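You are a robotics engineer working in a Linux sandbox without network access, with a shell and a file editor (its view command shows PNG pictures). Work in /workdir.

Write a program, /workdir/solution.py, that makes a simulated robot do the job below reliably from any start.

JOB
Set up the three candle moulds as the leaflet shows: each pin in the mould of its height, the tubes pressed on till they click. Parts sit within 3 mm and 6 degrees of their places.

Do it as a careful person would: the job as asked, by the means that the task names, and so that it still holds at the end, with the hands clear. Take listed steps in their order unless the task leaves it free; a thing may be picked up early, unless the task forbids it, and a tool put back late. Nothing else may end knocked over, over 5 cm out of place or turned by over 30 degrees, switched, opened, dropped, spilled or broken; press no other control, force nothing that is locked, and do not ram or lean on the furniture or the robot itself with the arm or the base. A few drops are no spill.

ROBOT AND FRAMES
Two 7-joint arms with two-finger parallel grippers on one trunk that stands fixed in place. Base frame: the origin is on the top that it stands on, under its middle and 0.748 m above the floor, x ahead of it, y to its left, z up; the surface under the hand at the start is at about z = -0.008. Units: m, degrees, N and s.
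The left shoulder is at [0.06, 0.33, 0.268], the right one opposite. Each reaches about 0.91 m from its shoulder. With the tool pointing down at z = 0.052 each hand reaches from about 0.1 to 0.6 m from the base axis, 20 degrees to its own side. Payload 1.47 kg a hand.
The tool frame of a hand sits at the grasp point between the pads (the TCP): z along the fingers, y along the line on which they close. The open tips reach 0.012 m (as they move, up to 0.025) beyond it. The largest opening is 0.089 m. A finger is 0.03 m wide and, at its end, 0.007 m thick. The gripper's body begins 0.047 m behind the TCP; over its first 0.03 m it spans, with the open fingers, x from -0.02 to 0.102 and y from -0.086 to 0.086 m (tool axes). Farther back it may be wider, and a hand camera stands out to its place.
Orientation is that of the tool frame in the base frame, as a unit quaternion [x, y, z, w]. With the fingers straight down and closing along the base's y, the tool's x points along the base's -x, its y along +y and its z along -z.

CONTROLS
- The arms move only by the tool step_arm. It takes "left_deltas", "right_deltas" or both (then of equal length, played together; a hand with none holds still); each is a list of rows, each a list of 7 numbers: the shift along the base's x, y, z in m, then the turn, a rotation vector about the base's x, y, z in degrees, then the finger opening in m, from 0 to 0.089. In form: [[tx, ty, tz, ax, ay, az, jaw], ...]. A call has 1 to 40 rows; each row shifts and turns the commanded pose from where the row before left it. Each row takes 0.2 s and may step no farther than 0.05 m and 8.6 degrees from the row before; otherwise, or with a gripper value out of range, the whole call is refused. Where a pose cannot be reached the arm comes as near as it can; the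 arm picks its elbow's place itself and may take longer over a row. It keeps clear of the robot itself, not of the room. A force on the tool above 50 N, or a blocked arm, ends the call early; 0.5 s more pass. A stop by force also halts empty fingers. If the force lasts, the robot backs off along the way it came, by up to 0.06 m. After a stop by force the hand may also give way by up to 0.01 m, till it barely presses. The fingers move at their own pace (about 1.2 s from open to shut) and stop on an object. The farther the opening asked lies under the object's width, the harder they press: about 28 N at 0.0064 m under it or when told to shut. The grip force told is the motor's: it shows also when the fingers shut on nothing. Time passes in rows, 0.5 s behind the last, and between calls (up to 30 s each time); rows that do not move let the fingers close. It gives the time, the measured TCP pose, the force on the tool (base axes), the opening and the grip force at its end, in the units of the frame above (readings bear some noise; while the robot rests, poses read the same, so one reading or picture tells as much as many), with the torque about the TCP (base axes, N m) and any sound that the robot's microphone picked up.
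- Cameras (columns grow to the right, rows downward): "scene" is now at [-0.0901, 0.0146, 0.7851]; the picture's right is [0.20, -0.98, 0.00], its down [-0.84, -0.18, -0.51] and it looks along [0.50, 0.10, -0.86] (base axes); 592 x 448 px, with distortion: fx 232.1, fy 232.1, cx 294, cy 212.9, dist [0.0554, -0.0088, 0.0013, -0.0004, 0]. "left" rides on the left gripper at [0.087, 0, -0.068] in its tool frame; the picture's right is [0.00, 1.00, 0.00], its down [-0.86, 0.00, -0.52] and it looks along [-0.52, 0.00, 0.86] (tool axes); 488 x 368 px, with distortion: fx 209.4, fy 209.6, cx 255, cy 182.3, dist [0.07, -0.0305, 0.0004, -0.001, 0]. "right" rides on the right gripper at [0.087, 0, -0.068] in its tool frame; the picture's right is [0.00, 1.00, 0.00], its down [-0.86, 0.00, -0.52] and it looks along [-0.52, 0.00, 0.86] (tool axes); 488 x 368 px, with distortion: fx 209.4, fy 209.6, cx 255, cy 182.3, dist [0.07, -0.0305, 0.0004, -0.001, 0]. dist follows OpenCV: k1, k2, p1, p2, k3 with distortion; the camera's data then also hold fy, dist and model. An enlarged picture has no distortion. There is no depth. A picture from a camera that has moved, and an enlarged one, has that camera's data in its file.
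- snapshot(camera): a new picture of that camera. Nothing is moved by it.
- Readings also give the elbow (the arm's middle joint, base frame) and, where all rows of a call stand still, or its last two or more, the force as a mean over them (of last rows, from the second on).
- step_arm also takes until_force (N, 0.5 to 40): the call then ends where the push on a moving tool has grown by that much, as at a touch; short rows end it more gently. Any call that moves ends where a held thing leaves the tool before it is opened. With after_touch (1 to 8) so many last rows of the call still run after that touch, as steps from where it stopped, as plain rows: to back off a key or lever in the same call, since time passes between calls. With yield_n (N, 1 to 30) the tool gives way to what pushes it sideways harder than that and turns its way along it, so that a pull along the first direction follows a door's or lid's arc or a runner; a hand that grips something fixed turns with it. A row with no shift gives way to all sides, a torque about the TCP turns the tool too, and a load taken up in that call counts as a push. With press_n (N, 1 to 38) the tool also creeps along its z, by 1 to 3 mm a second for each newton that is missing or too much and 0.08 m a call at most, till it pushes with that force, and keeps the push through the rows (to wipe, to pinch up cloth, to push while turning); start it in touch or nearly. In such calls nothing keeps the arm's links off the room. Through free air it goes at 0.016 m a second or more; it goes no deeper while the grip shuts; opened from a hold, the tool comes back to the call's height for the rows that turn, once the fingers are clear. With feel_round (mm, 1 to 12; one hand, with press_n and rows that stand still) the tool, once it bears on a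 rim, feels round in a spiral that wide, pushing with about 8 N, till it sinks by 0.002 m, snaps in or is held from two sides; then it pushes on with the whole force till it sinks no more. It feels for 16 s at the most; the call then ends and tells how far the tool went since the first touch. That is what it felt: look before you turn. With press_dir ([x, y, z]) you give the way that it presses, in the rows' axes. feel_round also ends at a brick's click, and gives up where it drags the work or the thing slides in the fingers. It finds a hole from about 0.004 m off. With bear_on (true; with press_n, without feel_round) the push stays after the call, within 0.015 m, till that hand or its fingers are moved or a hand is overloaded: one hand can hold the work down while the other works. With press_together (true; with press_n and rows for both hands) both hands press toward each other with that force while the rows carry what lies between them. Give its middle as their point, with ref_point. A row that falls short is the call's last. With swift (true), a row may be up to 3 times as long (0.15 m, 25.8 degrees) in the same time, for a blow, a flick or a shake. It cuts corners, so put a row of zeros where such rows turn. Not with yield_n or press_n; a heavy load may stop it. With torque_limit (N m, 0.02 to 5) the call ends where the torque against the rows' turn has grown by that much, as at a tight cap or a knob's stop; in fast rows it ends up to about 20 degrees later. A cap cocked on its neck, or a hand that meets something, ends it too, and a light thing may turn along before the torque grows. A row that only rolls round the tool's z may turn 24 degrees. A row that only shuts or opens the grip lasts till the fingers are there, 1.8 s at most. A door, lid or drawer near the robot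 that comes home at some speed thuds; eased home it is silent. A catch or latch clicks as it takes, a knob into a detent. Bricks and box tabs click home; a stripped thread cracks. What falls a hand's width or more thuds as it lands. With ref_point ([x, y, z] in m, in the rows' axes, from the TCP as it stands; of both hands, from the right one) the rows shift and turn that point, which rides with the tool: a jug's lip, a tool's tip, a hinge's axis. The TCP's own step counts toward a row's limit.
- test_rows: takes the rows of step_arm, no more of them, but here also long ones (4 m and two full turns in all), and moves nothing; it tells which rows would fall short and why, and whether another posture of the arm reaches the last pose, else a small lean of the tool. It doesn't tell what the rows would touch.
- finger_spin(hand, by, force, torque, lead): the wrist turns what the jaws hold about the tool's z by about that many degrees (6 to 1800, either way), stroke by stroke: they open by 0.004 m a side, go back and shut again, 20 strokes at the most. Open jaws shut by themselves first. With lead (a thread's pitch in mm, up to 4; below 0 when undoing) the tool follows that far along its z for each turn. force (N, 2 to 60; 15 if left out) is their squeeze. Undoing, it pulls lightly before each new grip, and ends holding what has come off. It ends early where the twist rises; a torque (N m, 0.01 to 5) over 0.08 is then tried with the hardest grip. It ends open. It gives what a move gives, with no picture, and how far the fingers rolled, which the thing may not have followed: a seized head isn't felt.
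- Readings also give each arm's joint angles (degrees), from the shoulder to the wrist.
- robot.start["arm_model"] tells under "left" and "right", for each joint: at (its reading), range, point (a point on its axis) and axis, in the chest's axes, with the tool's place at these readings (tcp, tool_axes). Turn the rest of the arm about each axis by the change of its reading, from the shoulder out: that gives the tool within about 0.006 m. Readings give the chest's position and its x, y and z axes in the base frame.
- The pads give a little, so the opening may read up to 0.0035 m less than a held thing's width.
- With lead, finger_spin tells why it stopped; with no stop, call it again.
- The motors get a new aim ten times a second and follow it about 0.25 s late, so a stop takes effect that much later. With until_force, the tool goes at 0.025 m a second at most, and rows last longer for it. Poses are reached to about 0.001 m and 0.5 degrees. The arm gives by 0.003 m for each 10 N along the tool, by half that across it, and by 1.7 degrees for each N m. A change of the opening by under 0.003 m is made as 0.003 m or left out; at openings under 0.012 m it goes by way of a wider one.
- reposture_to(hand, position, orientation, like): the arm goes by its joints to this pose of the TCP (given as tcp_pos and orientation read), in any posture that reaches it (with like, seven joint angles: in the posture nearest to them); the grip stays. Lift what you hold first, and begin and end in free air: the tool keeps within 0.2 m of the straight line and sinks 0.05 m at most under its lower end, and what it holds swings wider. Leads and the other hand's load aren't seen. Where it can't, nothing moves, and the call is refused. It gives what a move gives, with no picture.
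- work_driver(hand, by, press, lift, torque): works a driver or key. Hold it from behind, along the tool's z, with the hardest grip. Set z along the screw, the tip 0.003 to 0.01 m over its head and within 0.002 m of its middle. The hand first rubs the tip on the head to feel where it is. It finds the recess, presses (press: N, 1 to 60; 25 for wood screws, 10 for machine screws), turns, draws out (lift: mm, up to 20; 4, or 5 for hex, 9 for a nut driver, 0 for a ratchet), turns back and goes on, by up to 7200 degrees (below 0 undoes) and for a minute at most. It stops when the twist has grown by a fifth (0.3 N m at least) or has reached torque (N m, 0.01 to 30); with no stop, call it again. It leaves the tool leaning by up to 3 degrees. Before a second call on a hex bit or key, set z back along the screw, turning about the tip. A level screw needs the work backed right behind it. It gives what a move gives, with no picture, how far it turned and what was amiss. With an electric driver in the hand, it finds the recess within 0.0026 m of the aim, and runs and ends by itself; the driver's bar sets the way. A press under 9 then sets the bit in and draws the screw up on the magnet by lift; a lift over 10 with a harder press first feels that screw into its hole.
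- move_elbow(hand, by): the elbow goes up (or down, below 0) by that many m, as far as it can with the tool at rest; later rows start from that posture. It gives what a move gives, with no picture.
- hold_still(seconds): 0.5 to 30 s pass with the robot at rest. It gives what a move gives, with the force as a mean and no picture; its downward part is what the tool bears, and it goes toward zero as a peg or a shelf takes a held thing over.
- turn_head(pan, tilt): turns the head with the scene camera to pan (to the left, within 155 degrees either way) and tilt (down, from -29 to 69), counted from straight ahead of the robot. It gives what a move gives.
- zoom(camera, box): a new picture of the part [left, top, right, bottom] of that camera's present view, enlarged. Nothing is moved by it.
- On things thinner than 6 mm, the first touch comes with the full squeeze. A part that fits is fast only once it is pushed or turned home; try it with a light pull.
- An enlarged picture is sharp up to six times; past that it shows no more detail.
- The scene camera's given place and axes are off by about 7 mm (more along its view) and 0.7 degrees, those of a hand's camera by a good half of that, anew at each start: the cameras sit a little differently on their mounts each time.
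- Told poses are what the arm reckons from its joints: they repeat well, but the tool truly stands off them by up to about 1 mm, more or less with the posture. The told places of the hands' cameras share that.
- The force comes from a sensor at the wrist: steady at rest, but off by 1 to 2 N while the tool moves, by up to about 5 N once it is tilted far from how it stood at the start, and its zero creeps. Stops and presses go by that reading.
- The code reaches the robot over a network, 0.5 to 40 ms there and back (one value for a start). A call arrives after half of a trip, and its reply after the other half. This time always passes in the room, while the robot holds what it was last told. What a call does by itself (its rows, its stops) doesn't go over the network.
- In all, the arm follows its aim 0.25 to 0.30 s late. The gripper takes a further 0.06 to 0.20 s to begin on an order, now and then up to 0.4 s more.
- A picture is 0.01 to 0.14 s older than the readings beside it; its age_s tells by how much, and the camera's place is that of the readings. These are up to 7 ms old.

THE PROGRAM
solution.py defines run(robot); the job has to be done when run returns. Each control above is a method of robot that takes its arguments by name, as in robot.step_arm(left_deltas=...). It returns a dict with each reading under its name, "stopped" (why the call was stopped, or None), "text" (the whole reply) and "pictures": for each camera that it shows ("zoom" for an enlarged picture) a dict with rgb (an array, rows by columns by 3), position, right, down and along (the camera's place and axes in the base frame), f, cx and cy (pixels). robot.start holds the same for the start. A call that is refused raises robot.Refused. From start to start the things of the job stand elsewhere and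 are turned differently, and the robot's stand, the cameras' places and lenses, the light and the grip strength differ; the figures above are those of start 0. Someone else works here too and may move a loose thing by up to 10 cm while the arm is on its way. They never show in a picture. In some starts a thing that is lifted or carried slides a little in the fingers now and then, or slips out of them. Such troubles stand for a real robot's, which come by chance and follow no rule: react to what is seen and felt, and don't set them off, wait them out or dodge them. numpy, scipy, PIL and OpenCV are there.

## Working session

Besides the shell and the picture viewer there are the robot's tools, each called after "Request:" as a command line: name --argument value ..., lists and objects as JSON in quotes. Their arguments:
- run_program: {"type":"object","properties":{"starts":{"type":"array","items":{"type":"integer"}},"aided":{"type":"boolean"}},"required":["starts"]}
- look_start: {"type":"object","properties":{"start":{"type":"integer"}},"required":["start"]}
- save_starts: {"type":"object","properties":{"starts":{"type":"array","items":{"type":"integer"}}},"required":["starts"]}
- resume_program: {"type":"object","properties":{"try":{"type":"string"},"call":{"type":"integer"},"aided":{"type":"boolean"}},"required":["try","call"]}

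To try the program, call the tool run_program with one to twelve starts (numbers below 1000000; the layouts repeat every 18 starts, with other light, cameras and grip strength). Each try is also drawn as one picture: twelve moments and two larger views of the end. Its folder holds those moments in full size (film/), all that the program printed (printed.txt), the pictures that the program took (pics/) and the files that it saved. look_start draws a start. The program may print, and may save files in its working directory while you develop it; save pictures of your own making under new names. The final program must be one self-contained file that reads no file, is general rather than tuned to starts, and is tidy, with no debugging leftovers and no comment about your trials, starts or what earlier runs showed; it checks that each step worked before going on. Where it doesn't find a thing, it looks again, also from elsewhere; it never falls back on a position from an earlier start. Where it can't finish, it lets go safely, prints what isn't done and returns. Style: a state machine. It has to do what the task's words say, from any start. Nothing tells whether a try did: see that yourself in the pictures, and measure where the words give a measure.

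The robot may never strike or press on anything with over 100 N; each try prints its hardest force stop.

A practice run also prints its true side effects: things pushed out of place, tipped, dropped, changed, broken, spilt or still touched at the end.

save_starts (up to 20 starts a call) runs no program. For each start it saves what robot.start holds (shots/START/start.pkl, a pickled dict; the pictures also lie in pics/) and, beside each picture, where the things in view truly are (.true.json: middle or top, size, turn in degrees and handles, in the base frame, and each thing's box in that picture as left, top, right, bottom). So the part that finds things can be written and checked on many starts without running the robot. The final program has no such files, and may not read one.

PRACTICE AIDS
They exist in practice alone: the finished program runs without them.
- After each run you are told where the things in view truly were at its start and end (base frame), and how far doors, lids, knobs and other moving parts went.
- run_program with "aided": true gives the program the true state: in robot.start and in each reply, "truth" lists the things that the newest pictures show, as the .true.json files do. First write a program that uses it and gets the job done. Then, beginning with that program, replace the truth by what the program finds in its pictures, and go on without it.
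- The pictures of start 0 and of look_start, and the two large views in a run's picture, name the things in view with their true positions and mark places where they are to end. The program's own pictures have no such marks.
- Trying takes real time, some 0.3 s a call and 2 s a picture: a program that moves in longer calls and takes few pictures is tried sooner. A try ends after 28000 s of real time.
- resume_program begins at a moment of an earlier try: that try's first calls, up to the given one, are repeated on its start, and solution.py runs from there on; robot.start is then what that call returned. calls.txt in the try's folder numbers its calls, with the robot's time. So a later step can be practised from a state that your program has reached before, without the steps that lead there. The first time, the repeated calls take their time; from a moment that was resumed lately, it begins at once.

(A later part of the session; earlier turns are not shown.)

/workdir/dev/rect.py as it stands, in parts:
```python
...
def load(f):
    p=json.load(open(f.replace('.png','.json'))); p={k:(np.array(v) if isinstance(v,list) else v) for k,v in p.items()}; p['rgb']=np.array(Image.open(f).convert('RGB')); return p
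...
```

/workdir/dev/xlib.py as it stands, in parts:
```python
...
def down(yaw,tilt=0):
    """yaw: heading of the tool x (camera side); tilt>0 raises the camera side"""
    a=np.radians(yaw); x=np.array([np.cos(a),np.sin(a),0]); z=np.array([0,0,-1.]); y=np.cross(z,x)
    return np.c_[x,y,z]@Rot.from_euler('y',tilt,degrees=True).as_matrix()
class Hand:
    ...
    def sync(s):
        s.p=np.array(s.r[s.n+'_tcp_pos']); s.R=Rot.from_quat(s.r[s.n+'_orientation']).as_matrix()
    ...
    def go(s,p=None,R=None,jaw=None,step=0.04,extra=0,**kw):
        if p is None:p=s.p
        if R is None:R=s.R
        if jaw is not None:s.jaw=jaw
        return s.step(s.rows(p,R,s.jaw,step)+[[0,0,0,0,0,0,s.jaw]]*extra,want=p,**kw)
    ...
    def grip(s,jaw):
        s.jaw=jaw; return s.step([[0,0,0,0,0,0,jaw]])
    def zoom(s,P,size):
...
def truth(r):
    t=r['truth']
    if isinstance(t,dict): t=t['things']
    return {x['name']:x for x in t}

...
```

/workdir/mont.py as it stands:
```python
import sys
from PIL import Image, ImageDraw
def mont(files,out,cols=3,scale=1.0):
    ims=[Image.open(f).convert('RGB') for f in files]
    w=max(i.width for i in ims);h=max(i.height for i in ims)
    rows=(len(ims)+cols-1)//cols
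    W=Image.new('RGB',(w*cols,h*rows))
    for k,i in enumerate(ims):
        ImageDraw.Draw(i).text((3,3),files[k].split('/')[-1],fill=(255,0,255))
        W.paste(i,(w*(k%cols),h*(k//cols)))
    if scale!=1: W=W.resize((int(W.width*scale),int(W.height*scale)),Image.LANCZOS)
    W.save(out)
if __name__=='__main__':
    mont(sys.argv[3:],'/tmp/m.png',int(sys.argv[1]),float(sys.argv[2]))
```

Request:
run_program --starts '[0]' --aided true

```text
start 0: the program ran to its end; ended at 44 s after 37 calls; force stops 0; side effects: cm tube0 is still touched; picture: runs/009_start0/film.png
truly, at the start (base frame, m): mould plate middle [0.34, 0.156, -0.001], turned 171.0 degrees; small mould plug middle [0.39, 0.412, 0.006], turned -95.0 degrees; small centring cap middle [0.331, -0.256, 0.003], turned -86.0 degrees; medium mould plug middle [0.383, 0.337, 0.006], turned -95.0 degrees; medium centring cap middle [0.326, -0.18, 0.003], turned -86.0 degrees; large mould plug middle [0.396, 0.488, 0.006], turned -95.0 degrees; large centring cap middle [0.322, -0.103, 0.003], turned -86.0 degrees; small mould tube middle [0.451, -0.326, 0.008], turned -123.0 degrees; medium mould tube middle [0.422, -0.097, 0.027], turned -86.0 degrees; large mould tube middle [0.404, -0.222, 0.018], turned -45.0 degrees; leaflet middle [0.613, 0.183, 0.124], turned -92.0 degrees; yellow t-shirt middle [0.629, -0.258, 0.025], its own corners (two of the hem, then the upper outer ends) [[0.534, -0.295, -0.005], [0.626, -0.294, -0.007], [0.701, -0.327, -0.005], [0.59, -0.165, -0.007]], the middle of its top edge [0.721, -0.213, 0.002], 23% lying open; tube tray middle [0.377, -0.177, -0.003], turned -86.0 degrees; plug tray middle [0.346, 0.416, 0.001], turned -95.0 degrees
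truly, at the end (base frame, m): mould plate middle [0.34, 0.156, -0.001], turned 171.0 degrees; small mould plug middle [0.39, 0.412, 0.006], turned -95.0 degrees; short wick pin middle [0.283, 0.354, 0.028], turned -95.0 degrees; small centring cap middle [0.333, -0.262, 0.003], turned -87.0 degrees; medium mould plug middle [0.383, 0.337, 0.006], turned -95.0 degrees; medium wick pin middle [0.294, 0.489, 0.035], turned -95.0 degrees; medium centring cap middle [0.329, -0.186, 0.003], turned -87.0 degrees; large mould plug middle [0.396, 0.488, 0.006], turned -95.0 degrees; long wick pin middle [0.286, 0.42, 0.042], turned -95.0 degrees; large centring cap middle [0.325, -0.11, 0.003], turned -87.0 degrees; small mould tube middle [0.33, 0.05, 0.221], turned 180.0 degrees; medium mould tube middle [0.426, -0.105, 0.027], turned -87.0 degrees; large mould tube middle [0.4, -0.233, 0.018], turned -146.0 degrees; tube tray middle [0.379, -0.184, -0.003], turned -87.0 degrees; leaflet middle [0.613, 0.183, 0.124], turned -92.0 degrees; plug tray middle [0.346, 0.416, 0.001], turned -95.0 degrees
8, -0.706, 0.001, -0.002]
21.2 right want [ 0.33 -0.02  0.17] at [ 0.3298 -0.0193  0.1689] F [-0.9, 0.3, -0.7] M [0.01, -0.1, -0.09] w 0.0328 28.6  {}
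   J [57.0, -17.9, -17.8, 154.7, 69.6, 30.2, 69.6] [0.0501, -0.374, 0.562] [0.655, -0.652, -0.27, -0.27]
24.5 left want [0.33   0.1069 0.275 ] at [0.3304 0.1065 0.2744] F [0.4, 0.9, -0.3] M [-0.1, 0.06, -0.04] w 0.0548 0.1  {}
   J [16.1, -38.3, 0.0, 153.3, 50.7, 61.5, -7.9] [-0.0749, 0.3691, 0.53] [0.924, 0.001, 0.0, 0.383]
25.5 left want [0.33   0.0574 0.2255] at [0.3297 0.0572 0.2253] F [0.0, 0.6, 0.2] M [-0.03, 0.02, 0.0] w 0.0548 0.0  {}
28.1 left want [0.33   0.0242 0.1923] at [0.33   0.0232 0.1924] F [0.2, 0.7, 0.4] M [-0.05, 0.03, -0.03] w 0.0548 0.0  {}
   J [26.0, -21.4, 9.9, 154.0, 71.4, 41.1, -18.6] [0.003, 0.3481, 0.5601] [0.923, 0.0, 0.0, 0.384]
    TRUE small mould tube [0.33, 0.007, 0.168] -113.0 45 [0.136, 0.2]
29.7 left want None at [0.3301 0.0264 0.1902] F [1.3, 5.4, 0.2] M [0.06, -0.02, -0.03] w 0.0328 28.0  {}
30.9 right want None at [ 0.3299 -0.0196  0.1693] F [-0.6, 0.3, -0.5] M [0.02, -0.07, -0.07] w 0.0548 0.1  {}
31.8 right want [ 0.33   -0.0554  0.2054] at [ 0.3287 -0.0554  0.2043] F [-0.6, 0.4, -0.7] M [0.04, -0.06, -0.07] w 0.0548 0.1  {}
    TRUE small mould tube [0.33, 0.003, 0.171] -113.0 45 [0.14, 0.203]
33.7 right want [ 0.33 -0.25  0.25] at [ 0.3298 -0.2495  0.2493] F [0.1, 0.0, -0.2] M [-0.01, 0.02, -0.01] w 0.0548 0.1  {}
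35.5 left want [0.33 0.05 0.2 ] at [0.3301 0.0497 0.2006] F [0.2, 0.1, -0.1] M [0.0, 0.01, 0.01] w 0.0328 28.2  {}
    TRUE small mould tube [0.33, 0.05, 0.171] -107.0 0 [0.147, 0.196]
38.5 right want [ 0.33 -0.15  0.25] at [ 0.3293 -0.1489  0.2485] F [-1.0, 0.9, -0.5] M [0.07, 0.0, -0.14] w 0.0548 0.0  {}
   J [59.6, -42.9, -74.1, 162.5, 57.5, 62.3, 43.3] [0.0081, -0.5191, 0.4921] [-0.5, 0.5, 0.5, 0.5]
41.6 left want [0.33 0.15 0.25] at [0.3307 0.1495 0.2506] F [0.1, 0.7, 0.1] M [0.06, 0.01, -0.03] w 0.0328 28.0  {}
   J [23.4, -14.6, -38.6, 159.7, 72.9, 90.1, -57.3] [0.042, 0.3742, 0.5622] [0.708, -0.002, 0.0, 0.707]
43.0 right want [ 0.33 -0.02  0.22] at [ 0.3287 -0.0195  0.2192] F [-1.1, 0.7, -0.4] M [0.07, 0.0, -0.17] w 0.0548 0.0  {}
   J [100.1, -40.4, -83.3, 158.2, 90.4, 46.4, 20.3] [0.144, -0.503, 0.4949] [0.5, -0.499, -0.5, -0.5]
44.0 left want [0.33 0.08 0.22] at [0.3302 0.0789 0.2207] F [0.2, 0.8, 0.1] M [0.09, 0.02, -0.05] w 0.0328 27.9  {}
   J [31.9, -7.3, -30.7, 160.6, 89.4, 86.0, -64.5] [0.081, 0.349, 0.5642] [0.708, -0.003, 0.0, 0.707]
```

```bash
cd /workdir; d=$(ls -d runs/* | tail -1); head -28 $d/printed.txt | cut -c1-260 ;  python3 mont.py 4 0.8 $(ls $d/pics/*.png | tail -n +4 )
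```

```text
3.0 left want [0.36 0.3  0.25] at [0.3599 0.3001 0.2503] F [0.1, 0.1, 0.2] M [0.0, 0.01, 0.02] w 0.0888 0.1  {}
   J [17.6, -35.0, -9.8, 144.0, -6.0, 70.9, -78.4] [-0.057, 0.3769, 0.538] [0.707, -0.707, -0.002, 0.001]
0.26 every row is in reach
0.24 every row is in reach
0.22 left hand would fall short: row 2 (row 2: joint 2, 4 at its end (1 is at the shoulder); short by 0.007 m and 0.0 degrees; another posture of the arm reaches the last pose)
0.2 left hand would fall short: row 1, 2 (row 1: the arm would meet the robot's body; short by 0.018 m and 0.0 degrees; no clear posture reaches the last pose from here; it does with the tool turned by [0.0, 30.0, 0.0] degrees about the base axes)
0.18 left hand would fall short: row 1, 2 (row 1: the arm would meet the robot's body; short by 0.042 m and 0.0 degrees; no clear posture reaches the last pose from here)
0.16 left hand would fall short: row 1, 2 (row 1: the arm would meet the robot's body; short by 0.064 m and 0.0 degrees; no clear posture reaches the last pose from here)
4.6 right want [ 0.4315 -0.3253  0.158 ] at [ 0.4306 -0.3248  0.158 ] F [0.3, 0.1, 0.0] M [0.0, 0.06, 0.02] w 0.0548 0.0  {}
   J [79.3, -47.0, -70.4, 139.9, -47.9, 68.7, -139.3] [0.071, -0.538, 0.4811] [0.018, 1.0, -0.001, 0.001]
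5.8 right want [ 0.4315 -0.3253  0.068 ] at [ 0.4315 -0.3255  0.0674] F [0.1, 0.0, 0.0] M [0.01, 0.0, 0.02] w 0.0548 0.0  {}
8.2 right want [ 0.4315 -0.3253  0.0234] at [ 0.4313 -0.3249  0.0244] F [-1.8, -0.4, 3.2] M [0.12, 0.02, 0.04] w 0.0552 0.4  {}
9.8 right want None at [ 0.4326 -0.3219  0.0274] F [-0.3, 4.0, 10.4] M [0.29, 0.09, -0.03] w 0.0328 27.5  {}
11.4 right want [ 0.4315 -0.3253  0.208 ] at [ 0.4313 -0.3246  0.2075] F [-0.2, -0.1, -0.4] M [0.01, -0.02, 0.0] w 0.0328 27.9  {}
15.4 right want [ 0.33 -0.2   0.2 ] at [ 0.3298 -0.1998  0.199 ] F [0.0, 0.1, -0.4] M [-0.01, -0.02, -0.01] w 0.0328 27.8  {}
   J [51.6, -35.8, -23.5, 151.2, -15.2, 62.9, -5.9] [-0.0061, -0.4471, 0.5341] [0.924, 0.383, 0.002, 0.0]
19.4 right want [ 0.33 -0.1   0.2 ] at [ 0.3298 -0.099   0.1993] F [-0.1, -0.1, -0.2] M [0.01, -0.03, -0.01] w 0.0328 28.1  {}
   J [33.7, -20.7, 6.5, 142.4, 2.6, 58.0, 128.3] [0.011, -0.3548, 0.561] [0.708, -0.706, 0.001, -0.002]
21.2 right want [ 0.33 -0.02  0.17] at [ 0.3298 -0.0193  0.1689] F [-0.9, 0.3, -0.7] M [0.01, -0.1, -0.09] w 0.0328 28.6  {}
   J [57.0, -17.9, -17.8, 154.7, 69.6, 30.2, 69.6] [0.0501, -0.374, 0.562] [0.655, -0.652, -0.27, -0.27]
24.5 left want [0.33   0.1069 0.275 ] at [0.3304 0.1065 0.2744] F [0.4, 0.9, -0.3] M [-0.1, 0.06, -0.04] w 0.0548 0.1  {}
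   J [16.1, -38.3, 0.0, 153.3, 50.7, 61.5, -7.9] [-0.0749, 0.3691, 0.53] [0.924, 0.001, 0.0, 0.383]
25.5 left want [0.33   0.0574 0.2255] at [0.3297 0.0572 0.2253] F [0.0, 0.6, 0.2] M [-0.03, 0.02, 0.0] w 0.0548 0.0  {}
28.1 left want [0.33   0.0242 0.1923] at [0.33   0.0232 0.1924] F [0.2, 0.7, 0.4] M [-0.05, 0.03, -0.03] w 0.0548 0.0  {}
   J [26.0, -21.4, 9.9, 154.0, 71.4, 41.1, -18.6] [0.003, 0.3481, 0.5601] [0.923, 0.0, 0.0, 0.384]
    TRUE small mould tube [0.33, 0.007, 0.168] -113.0 45 [0.136, 0.2]
29.7 left want None at [0.3301 0.0264 0.1902] F [1.3, 5.4, 0.2] M [0.06, -0.02, -0.03] w 0.0328 28.0  {}
30.9 right want None at [ 0.3299 -0.0196  0.1693] F [-0.6, 0.3, -0.5] M [0.02, -0.07, -0.07] w 0.0548 0.1  {}
```

View /tmp/m.png

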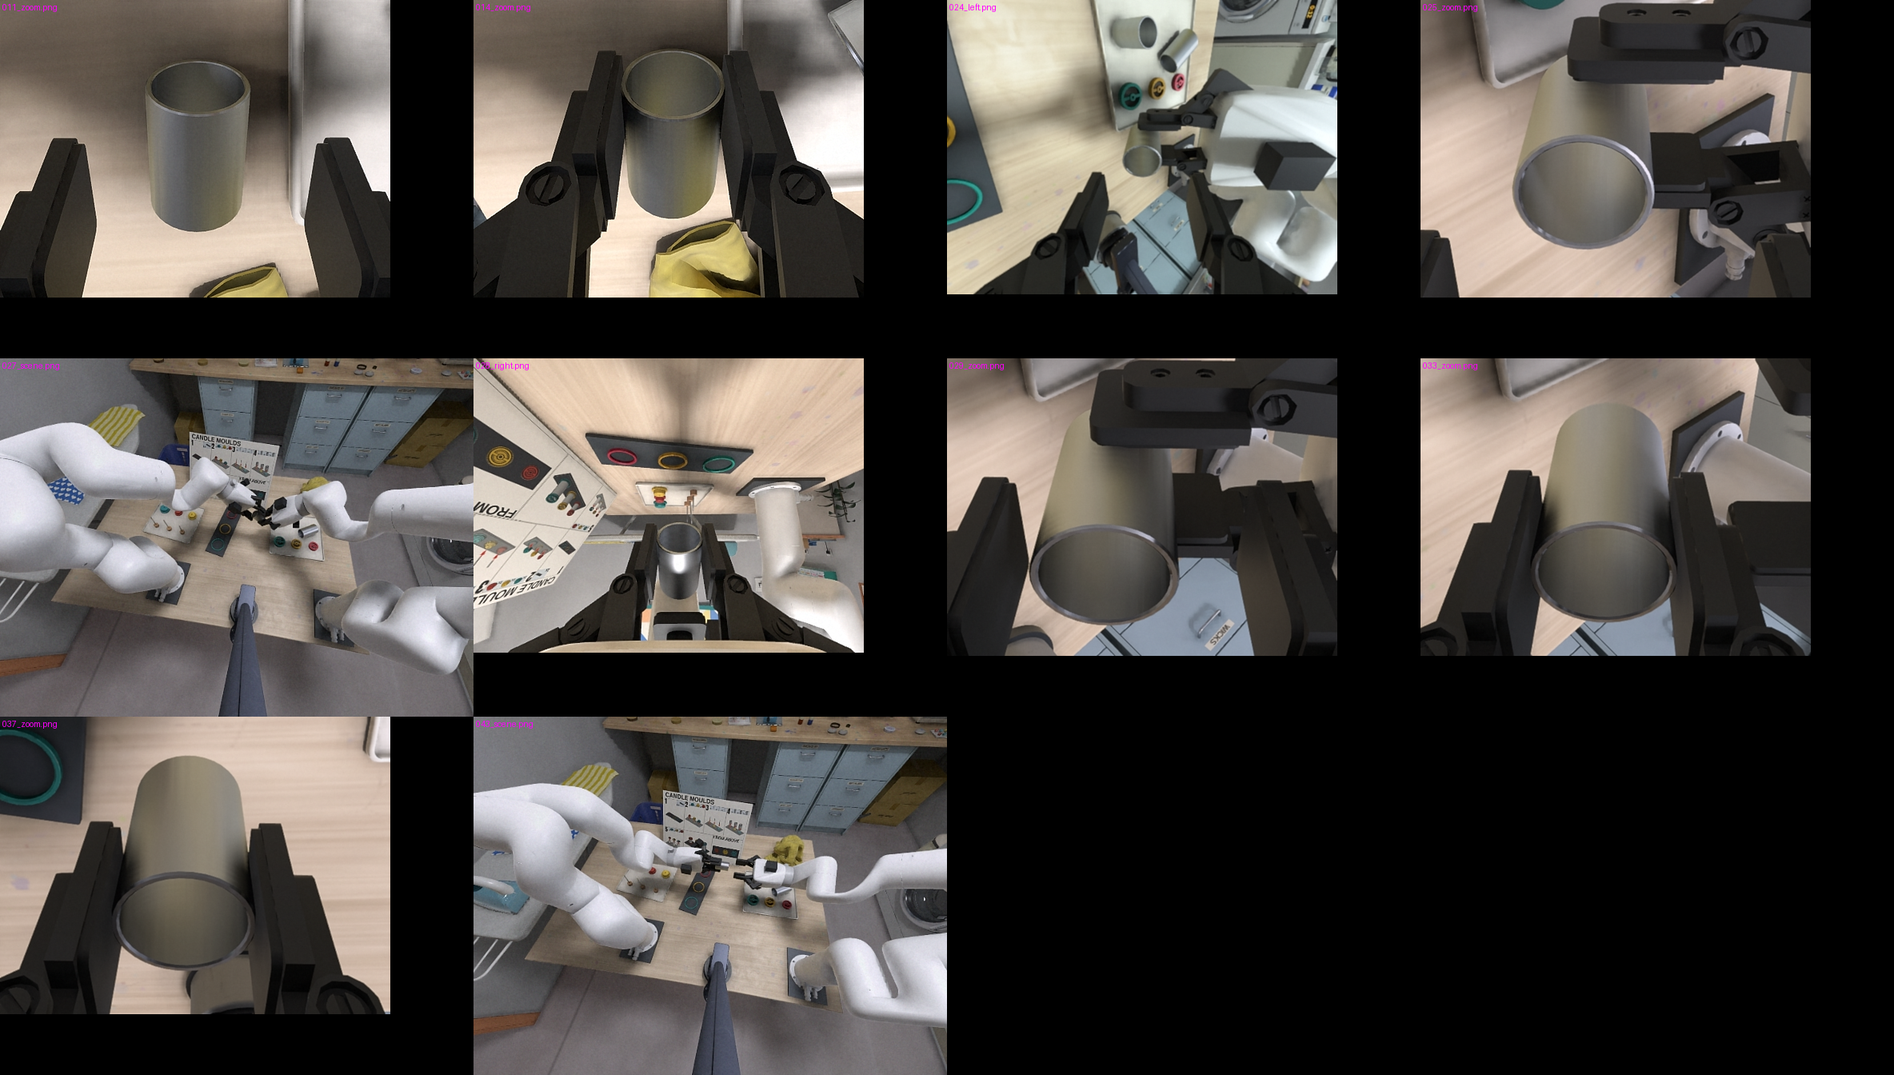

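```bash
cd /workdir
cat > dev/e6.py <<'E'
Z=np.array([0,0,1.])
CAM=np.array([0.087,0,-0.068])
def view_pose(T,heading,lean,dist,off=16):
    R=down(heading,off-lean);a=np.radians(heading);l=np.radians(lean)
    c=np.array(T)+dist*np.array([np.cos(a)*np.sin(l),np.sin(a)*np.sin(l),np.cos(l)])
    return c-R@CAM,R
def run(robot):
    L=Hand(robot,'left');R=Hand(robot,'right');data=[];T=truth(robot.start)
    def rec(h,tag,r):
        T.update(truth(r))
        p=dict(r['pictures']['zoom']);p['rgb']=cv2.imencode('.png',p['rgb'])[1]
        data.append(dict(hand=h.n,tag=tag,pic=p,truth=truth(r),reading={k:v for k,v in h.r.items() if k not in('pictures','truth')},keys=list(r.keys())))
    try:
        for h in (L,R): h.go([h.p[0]-0.02,h.p[1],0.33])
        L.go([0.35,0.3,0.33],down(-90));R.go([0.35,-0.3,0.33],down(90))
        for h,C,hd,tag in ((L,[0.33,0.39,0],-90,'left'),(R,[0.35,-0.23,0],90,'right'),(L,[0.3,0.09,0],-90,'mid')):
            for a,l in ((hd,28),(hd,-25),(0,28)):
                h.go(*view_pose(C,a,l,0.42),extra=1);rec(h,'survey '+tag,robot.zoom(camera=h.n,box=[100,0,410,233]))
        C=np.array(T['mould plate']['centre'])
        for h,hs in ((L,(60,-30,-30,-110,-190)),(R,(180,90,90,0,-70))):
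            for a,l,d in zip(hs,(32,32,-10,32,32),(0.17,0.2,0.2,0.17,0.2)):
                if h is R and a==180: R.go([C[0],C[1],0.3],down(90))
                h.go(*view_pose(C,a,l,d,31),extra=2);rec(h,'calib',h.zoom(C,0.16))
            h.go(h.p+Z*0.12)
            if h is R: h.go(None,down(0))
            h.go([0.35,0.35 if h is L else -0.3,0.25],down(-90 if h is L else 90))
        def pose(n):
            t=T[n];return np.array(t['centre']),t['tilt'],t['yaw']
        def carry(h,n,D,grip,jaw,lift,dest):
            P=pose(n)[0];top=T[n]['foot_top_z'][1];G=np.array([P[0],P[1],top+lift])
            h.go(G+Z*0.15,D,jaw=jaw);h.go(G+Z*0.04,extra=1);rec(h,'pre '+n,h.zoom(P,0.1))
            P2=pose(n)[0]
            if np.linalg.norm(P2-P)>0.002:
                print('EVENT moved',n,P,P2);P=P2;G[:2]=P[:2];h.go(h.p+Z*0.1);h.go(G+Z*0.14);h.go(G+Z*0.04)
            h.go(G,step=0.005,until_force=6);r=h.grip(grip);T.update(truth(r));P2=pose(n)[0]
            if np.linalg.norm(P2-P)>0.003: print('EVENT moved late',n,P,P2)
            off=P2-r[h.n+'_tcp_pos'];t0=pose(n)[1:];rec(h,'grip '+n,h.zoom(P,0.1))
            for k,W in enumerate((G+Z*0.03,G+Z*0.13,dest+Z*(G[2]+0.13),G+Z*0.13,G+Z*0.03)):
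                r=h.go(W);T.update(truth(r));o=pose(n)[0]-r[h.n+'_tcp_pos']
                if np.linalg.norm(o-off)>0.0016 or abs(pose(n)[1]-t0[0])>1 or r['stopped']:
                    print('EVENT slid',n,'leg',k,'t',r['time_s'],np.round((o-off)@D*1000,1),t0,pose(n),r['stopped'],r.get('heard'),r[h.n+'_grip_width']);off=o;t0=pose(n)[1:]
                    rec(h,'slid '+n,h.zoom(h.p-Z*0.02,0.1))
                    if r['stopped']: h.grip(jaw);h.go(G+Z*0.15);return
            h.go(G,step=0.005,until_force=4);h.grip(jaw);h.go(G+Z*0.15)
        s=T['mould plate']['size'][0]/0.28;C[2]=0
        for n,r in (('small',0.015),('medium',0.018),('large',0.021)):
            carry(L,n+' mould plug',down(-90),2*r*s-0.008,2*r*s+0.02,0.014,C)
        if 'medium wick pin' in T: carry(L,'medium wick pin',down(-90),0,0.03,0.0,C)
        carry(R,'medium mould tube',down(90),0,0.06,0.0,C)
        carry(R,'large centring cap',down(100),0,0.07,0.013,C)
    finally:
        pickle.dump(dict(data=data,start=robot.start['truth']),open('data.pkl','wb'))
E
cat dev/xlib.py dev/e6.py > solution.py; sed -i 's/^        print(r\[.time_s.\],s.n/        if r["stopped"] or (want is not None and np.linalg.norm(m-want)>0.002): print(r["time_s"],s.n/' solution.py
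```

```text
(no output)
```

Request:
run_program --starts '[36]' --aided true

```text
start 36: the program ran to its end; ended at 201 s after 141 calls; force stops 0; side effects: none; picture: runs/010_start36/film.png
truly, at the start (base frame, m): mould plate middle [0.34, 0.156, -0.001], turned 171.0 degrees; small mould plug middle [0.39, 0.412, 0.006], turned -95.0 degrees; short wick pin middle [0.283, 0.354, 0.028], turned -95.0 degrees; small centring cap middle [0.331, -0.256, 0.003], turned -86.0 degrees; medium mould plug middle [0.383, 0.337, 0.006], turned -95.0 degrees; medium centring cap middle [0.326, -0.18, 0.003], turned -86.0 degrees; large mould plug middle [0.396, 0.488, 0.006], turned -95.0 degrees; long wick pin middle [0.286, 0.42, 0.042], turned -95.0 degrees; large centring cap middle [0.322, -0.103, 0.003], turned -86.0 degrees; small mould tube middle [0.451, -0.326, 0.008], turned -123.0 degrees; medium mould tube middle [0.422, -0.097, 0.027], turned -86.0 degrees; large mould tube middle [0.404, -0.222, 0.018], turned -45.0 degrees; tube tray middle [0.377, -0.177, -0.003], turned -86.0 degrees; leaflet middle [0.613, 0.183, 0.124], turned -92.0 degrees; yellow t-shirt middle [0.629, -0.258, 0.025], its own corners (two of the hem, then the upper outer ends) [[0.534, -0.295, -0.005], [0.626, -0.294, -0.007], [0.701, -0.327, -0.005], [0.59, -0.165, -0.007]], the middle of its top edge [0.721, -0.213, 0.002], 23% lying open
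truly, at the end (base frame, m): mould plate middle [0.34, 0.156, -0.001], turned 171.0 degrees; small mould plug middle [0.404, 0.412, 0.006], turned -95.0 degrees; short wick pin middle [0.293, 0.355, 0.028], turned -95.0 degrees; small centring cap middle [0.331, -0.256, 0.003], turned -86.0 degrees; medium mould plug middle [0.319, 0.381, 0.006], turned -99.0 degrees; medium centring cap middle [0.326, -0.18, 0.003], turned -86.0 degrees; large mould plug middle [0.409, 0.489, 0.006], turned -102.0 degrees; long wick pin middle [0.299, 0.419, 0.042], turned -95.0 degrees; large centring cap middle [0.32, -0.104, 0.003], turned -91.0 degrees; small mould tube middle [0.451, -0.326, 0.008], turned -123.0 degrees; medium mould tube middle [0.421, -0.097, 0.027], turned -86.0 degrees; large mould tube middle [0.404, -0.222, 0.018], turned 34.0 degrees; tube tray middle [0.377, -0.177, -0.003], turned -86.0 degrees; plug tray middle [0.359, 0.416, 0.001], turned -95.0 degrees; yellow t-shirt middle [0.629, -0.258, 0.025], its own corners (two of the hem, then the upper outer ends) [[0.534, -0.295, -0.005], [0.626, -0.294, -0.007], [0.701, -0.327, -0.005], [0.59, -0.165, -0.007]], the middle of its top edge [0.721, -0.213, 0.002], 23% lying open; leaflet middle [0.613, 0.183, 0.124], turned -92.0 degrees
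4] F [-0.6, 0.1, -0.6] M [-0.02, -0.09, 0.01] w 0.0367 15.0  {}
138.6 left want [0.405 0.489 0.03 ] at [0.4065 0.4864 0.0306] F [-0.4, 0.2, -0.1] M [0.0, -0.05, 0.01] w 0.0367 14.8 stopped in row 6 (left hand): the force on the tool changed by as much {}
141.5 left want [0.405 0.489 0.18 ] at [0.4069 0.4863 0.1801] F [0.0, -0.3, -0.3] M [0.05, -0.03, 0.0] w 0.0612 0.1  {}
142.7 left want [0.305 0.489 0.224] at [0.3073 0.4858 0.2236] F [-0.2, -0.1, 0.1] M [0.02, -0.04, 0.0] w 0.0305 0.0  {}
144.1 left want [0.305 0.489 0.114] at [0.3066 0.4864 0.1142] F [-0.1, -0.1, 0.1] M [0.01, -0.04, 0.0] w 0.0305 0.1  {}
146.4 left want [0.305 0.489 0.074] at [0.3075 0.4861 0.0741] F [-0.2, -0.3, -0.1] M [0.05, -0.03, 0.01] w 0.0305 0.0  {}
148.8 left want [0.305 0.489 0.104] at [0.3075 0.4864 0.1041] F [-0.2, -0.1, -0.4] M [0.01, -0.04, 0.0] w 0.0041 25.3  {}
150.7 left want [0.305 0.489 0.204] at [0.3072 0.487  0.204 ] F [-0.2, 0.0, -0.4] M [-0.01, -0.05, -0.01] w 0.0041 25.5  {}
153.9 left want [0.34  0.156 0.204] at [0.3428 0.1547 0.2042] F [-0.1, -0.2, -0.1] M [0.02, -0.03, 0.0] w 0.0041 24.9  {}
156.4 left want [0.305 0.489 0.204] at [0.3073 0.4882 0.2038] F [-0.2, -0.3, 0.0] M [0.04, -0.04, 0.0] w 0.0041 25.2  {}
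158.3 left want [0.305 0.489 0.104] at [0.3078 0.4875 0.1041] F [-0.2, -0.2, -0.2] M [0.03, -0.04, 0.01] w 0.0041 25.2  {}
160.1 left want [0.305 0.489 0.074] at [0.3077 0.4864 0.074 ] F [0.0, 0.0, -0.1] M [-0.01, -0.01, 0.0] w 0.0041 25.9  {}
162.7 left want [0.305 0.489 0.224] at [0.3072 0.4866 0.2244] F [-0.4, 0.0, -0.2] M [0.01, -0.08, 0.0] w 0.03 0.1  {}
171.2 right want [ 0.422 -0.097  0.089] at [ 0.4201 -0.0973  0.0898] F [-0.2, 0.1, -0.7] M [0.0, -0.02, -0.01] w 0.0389 27.1  {}
EVENT slid medium mould tube leg 2 t 174.5 [-0.4  1.7 -0.2] (0, -86.0) (array([0.34 , 0.156, 0.158]), 0, -86.0) None None 0.0389
176.6 right want [ 0.422 -0.097  0.189] at [ 0.4199 -0.0969  0.1894] F [-0.4, 0.1, -0.3] M [0.0, -0.06, 0.0] w 0.0389 27.3  {}
179.9 right want [ 0.422 -0.097  0.059] at [ 0.4204 -0.0976  0.0593] F [-0.1, 0.0, -0.2] M [0.02, -0.01, -0.01] w 0.0389 27.1 stopped in row 6 (right hand): the force on the tool changed by as muc {}
191.3 right want [ 0.322 -0.103  0.152] at [ 0.3196 -0.1033  0.1515] F [0.0, 0.0, -0.3] M [0.02, 0.0, -0.01] w 0.0516 27.6  {}
198.7 right want [ 0.322 -0.103  0.022] at [ 0.3205 -0.1033  0.0214] F [-0.1, 0.0, -0.1] M [0.01, -0.03, -0.01] w 0.0511 26.0 stopped in row 6 (right hand): the force on the tool changed by as muc {}
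```

```bash
cd /workdir; d=$(ls -d runs/* | tail -1); ls $d;  python3 mont.py 5 0.75 $(ls $d/pics/*.png | tail -n +4 | head -20)
```

```text
calls.txt
data.pkl
film
film.png
pics
printed.txt
solution.py
```

View /tmp/m.png

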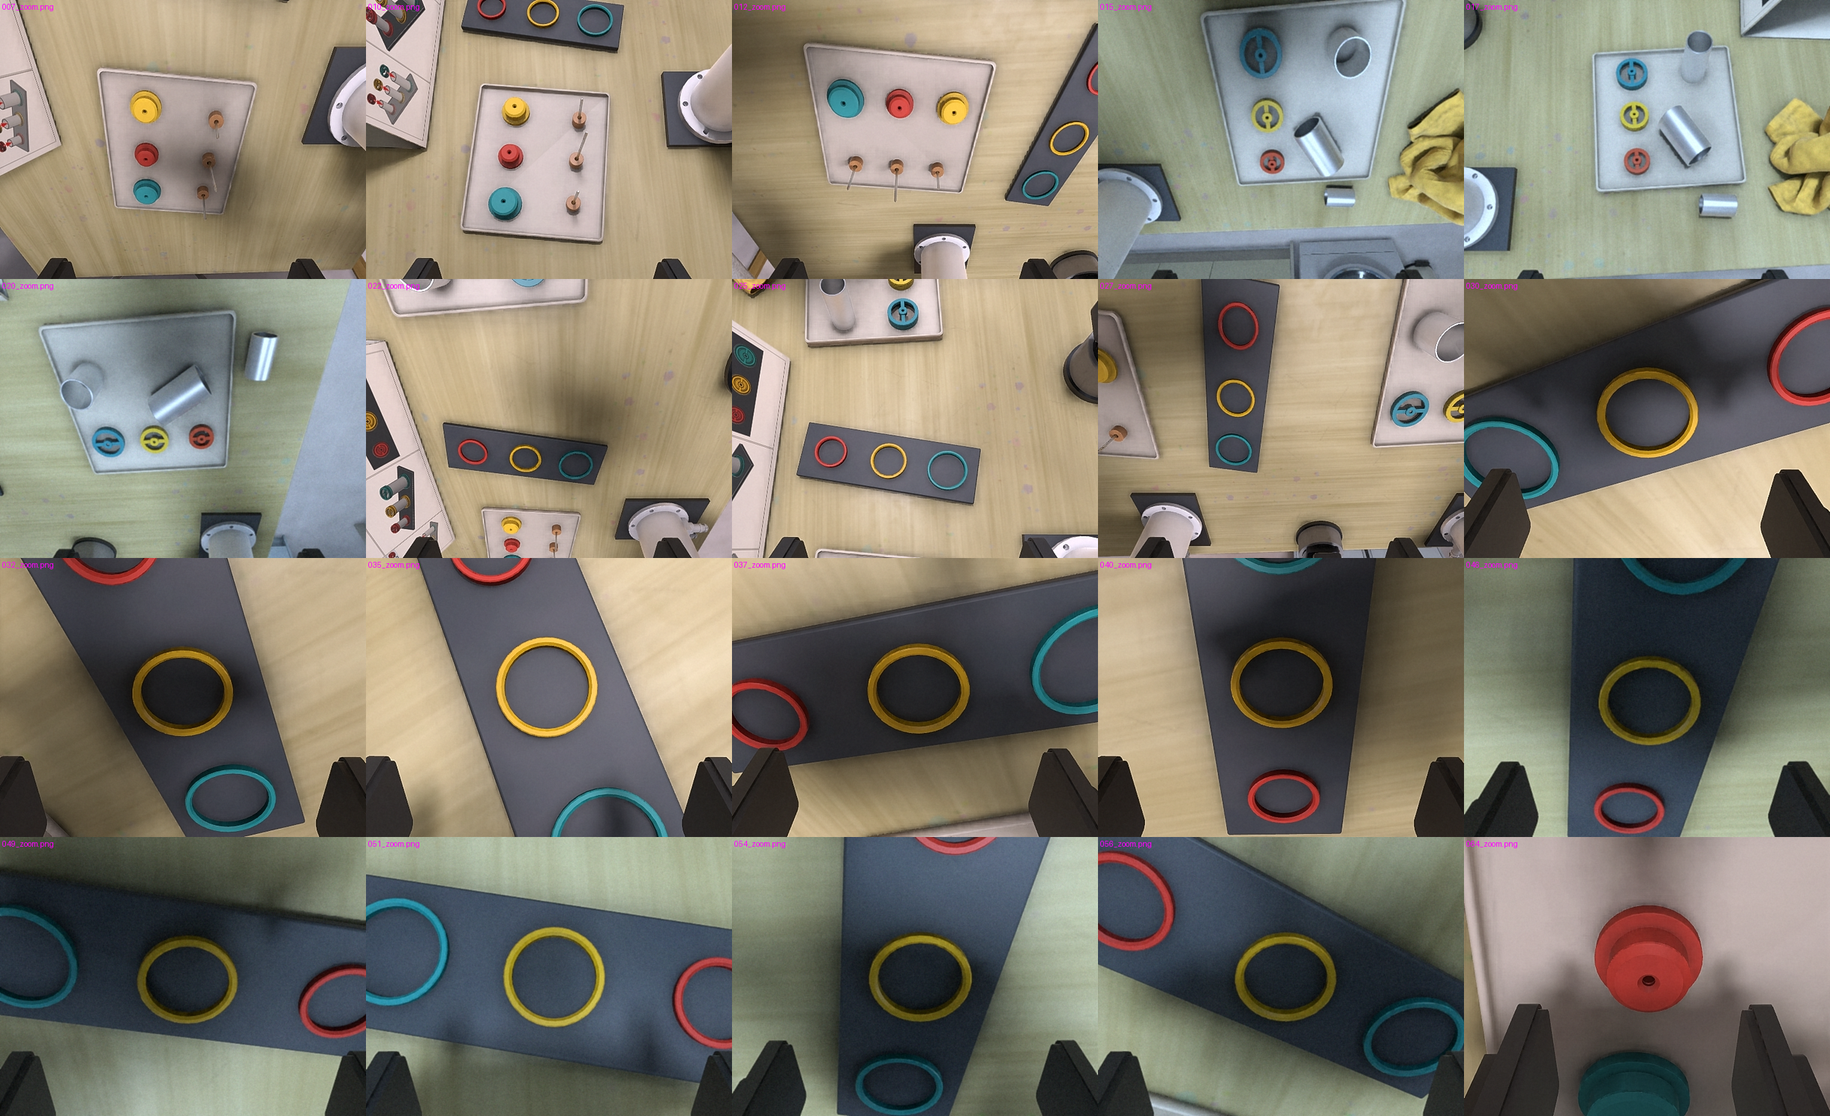

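```bash
cd /workdir; grep -E "EVENT|stopped" runs/010_start36/printed.txt | cut -c1-220; head -8 runs/010_start36/printed.txt | cut -c1-200; python3 -c "
import pickle
d=pickle.load(open('runs/010_start36/data.pkl','rb'))
print(d['data'][0]['keys'])"
python3 - <<'E'
s=open('/workdir/dev/e6.py').read()
s=s.replace("h.go(G,step=0.005,until_force=4);h.grip(jaw);h.go(G+Z*0.15)","h.go(G+Z*0.001,step=0.003,until_force=4);h.grip(jaw);h.go(h.p+Z*0.15,extra=2);h.sync()").replace(">0.0016",">0.0022")
open('/workdir/dev/e6.py','w').write(s)
E
cat dev/xlib.py dev/e6.py > solution.py; sed -i 's/^        print(r\[.time_s.\],s.n/        if (r["stopped"] and "as much" not in r["stopped"]) or (want is not None and np.linalg.norm(m-want)>0.005): print(r["time_s"],s.n/' solution.py
```

```text
EVENT moved medium mould plug [0.383 0.337 0.006] [0.33  0.366 0.006]
105.0 left want [0.33  0.366 0.03 ] at [0.3321 0.364  0.0374] F [-0.1, -0.3, 1.8] M [-0.02, -0.02, 0.01] w 0.0547 0.3 stopped in row 9 (left hand): the force on the tool changed by as much {}
EVENT moved late medium mould plug [0.33  0.366 0.006] [0.317 0.381 0.005]
EVENT slid medium mould plug leg 0 t 107.1 [-0.1  0.4 19. ] (0, -98.0) (array([0.317, 0.381, 0.006]), 0, -98.0) None None 0.0269
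EVENT slid medium mould plug leg 1 t 108.3 [ -0.4  -0.1 100. ] (0, -98.0) (array([0.317, 0.381, 0.006]), 0, -98.0) None None 0.0269
EVENT slid medium mould plug leg 2 t 110.9 [-209.5   11.3    0.7] (0, -98.0) (array([0.317, 0.381, 0.006]), 0, -98.0) None None 0.0269
EVENT slid medium mould plug leg 3 t 113.5 [209.3 -10.4  -0.7] (0, -98.0) (array([0.317, 0.381, 0.006]), 0, -98.0) None None 0.0269
EVENT slid medium mould plug leg 4 t 114.7 [  0.5  -0.2 -99.9] (0, -98.0) (array([0.317, 0.381, 0.006]), 0, -98.0) None None 0.0269
116.5 left want [0.33  0.366 0.03 ] at [0.332  0.3625 0.0407] F [-0.5, -0.1, 1.1] M [-0.01, -0.03, 0.02] w 0.0269 0.0 stopped in row 6 (left hand): the force on the tool changed by as much {}
138.6 left want [0.405 0.489 0.03 ] at [0.4065 0.4864 0.0306] F [-0.4, 0.2, -0.1] M [0.0, -0.05, 0.01] w 0.0367 14.8 stopped in row 6 (left hand): the force on the tool changed by as much {}
EVENT slid medium mould tube leg 2 t 174.5 [-0.4  1.7 -0.2] (0, -86.0) (array([0.34 , 0.156, 0.158]), 0, -86.0) None None 0.0389
179.9 right want [ 0.422 -0.097  0.059] at [ 0.4204 -0.0976  0.0593] F [-0.1, 0.0, -0.2] M [0.02, -0.01, -0.01] w 0.0389 27.1 stopped in row 6 (right hand): the force on the tool changed by as muc {}
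198.7 right want [ 0.322 -0.103  0.022] at [ 0.3205 -0.1033  0.0214] F [-0.1, 0.0, -0.1] M [0.01, -0.03, -0.01] w 0.0511 26.0 stopped in row 6 (right hand): the force on the tool changed by as muc {}
41.5 left want [0.2917 0.1839 0.0876] at [0.2928 0.1817 0.0885] F [-0.3, -0.2, 0.0] M [0.02, -0.05, 0.05] w 0.0888 0.0  {}
44.9 left want [0.3393 0.1542 0.0767] at [0.3413 0.1525 0.0778] F [-0.2, 0.0, 0.1] M [-0.01, -0.05, 0.0] w 0.0888 0.1  {}
48.1 left want [0.3225 0.1591 0.1021] at [0.3249 0.1568 0.1028] F [-0.2, 0.0, -0.3] M [0.0, -0.04, 0.01] w 0.0888 0.0  {}
49.5 left want [0.3225 0.1591 0.2221] at [0.3246 0.156  0.2237] F [-0.2, -0.3, 0.2] M [0.05, -0.02, 0.01] w 0.0888 0.1  {}
52.9 left want [0.35 0.35 0.25] at [0.3518 0.3477 0.2505] F [0.0, -0.1, -0.5] M [0.01, -0.03, 0.01] w 0.0888 0.1  {}
77.8 right want [ 0.35 -0.3   0.25] at [ 0.348  -0.3005  0.2496] F [-0.1, -0.1, -0.1] M [0.01, -0.02, -0.02] w 0.0888 0.1  {}
79.0 left want [0.39  0.412 0.18 ] at [0.3922 0.4092 0.1797] F [0.0, -0.2, -0.4] M [0.02, -0.02, 0.01] w 0.0487 0.1  {}
80.4 left want [0.39  0.412 0.07 ] at [0.3911 0.4101 0.07  ] F [-0.1, 0.0, 0.2] M [-0.01, -0.03, 0.01] w 0.0487 0.1  {}
['stopped', 'text', '1.62 times; it has an f, cx and cy of its own', 'truth', 'pictures']
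```

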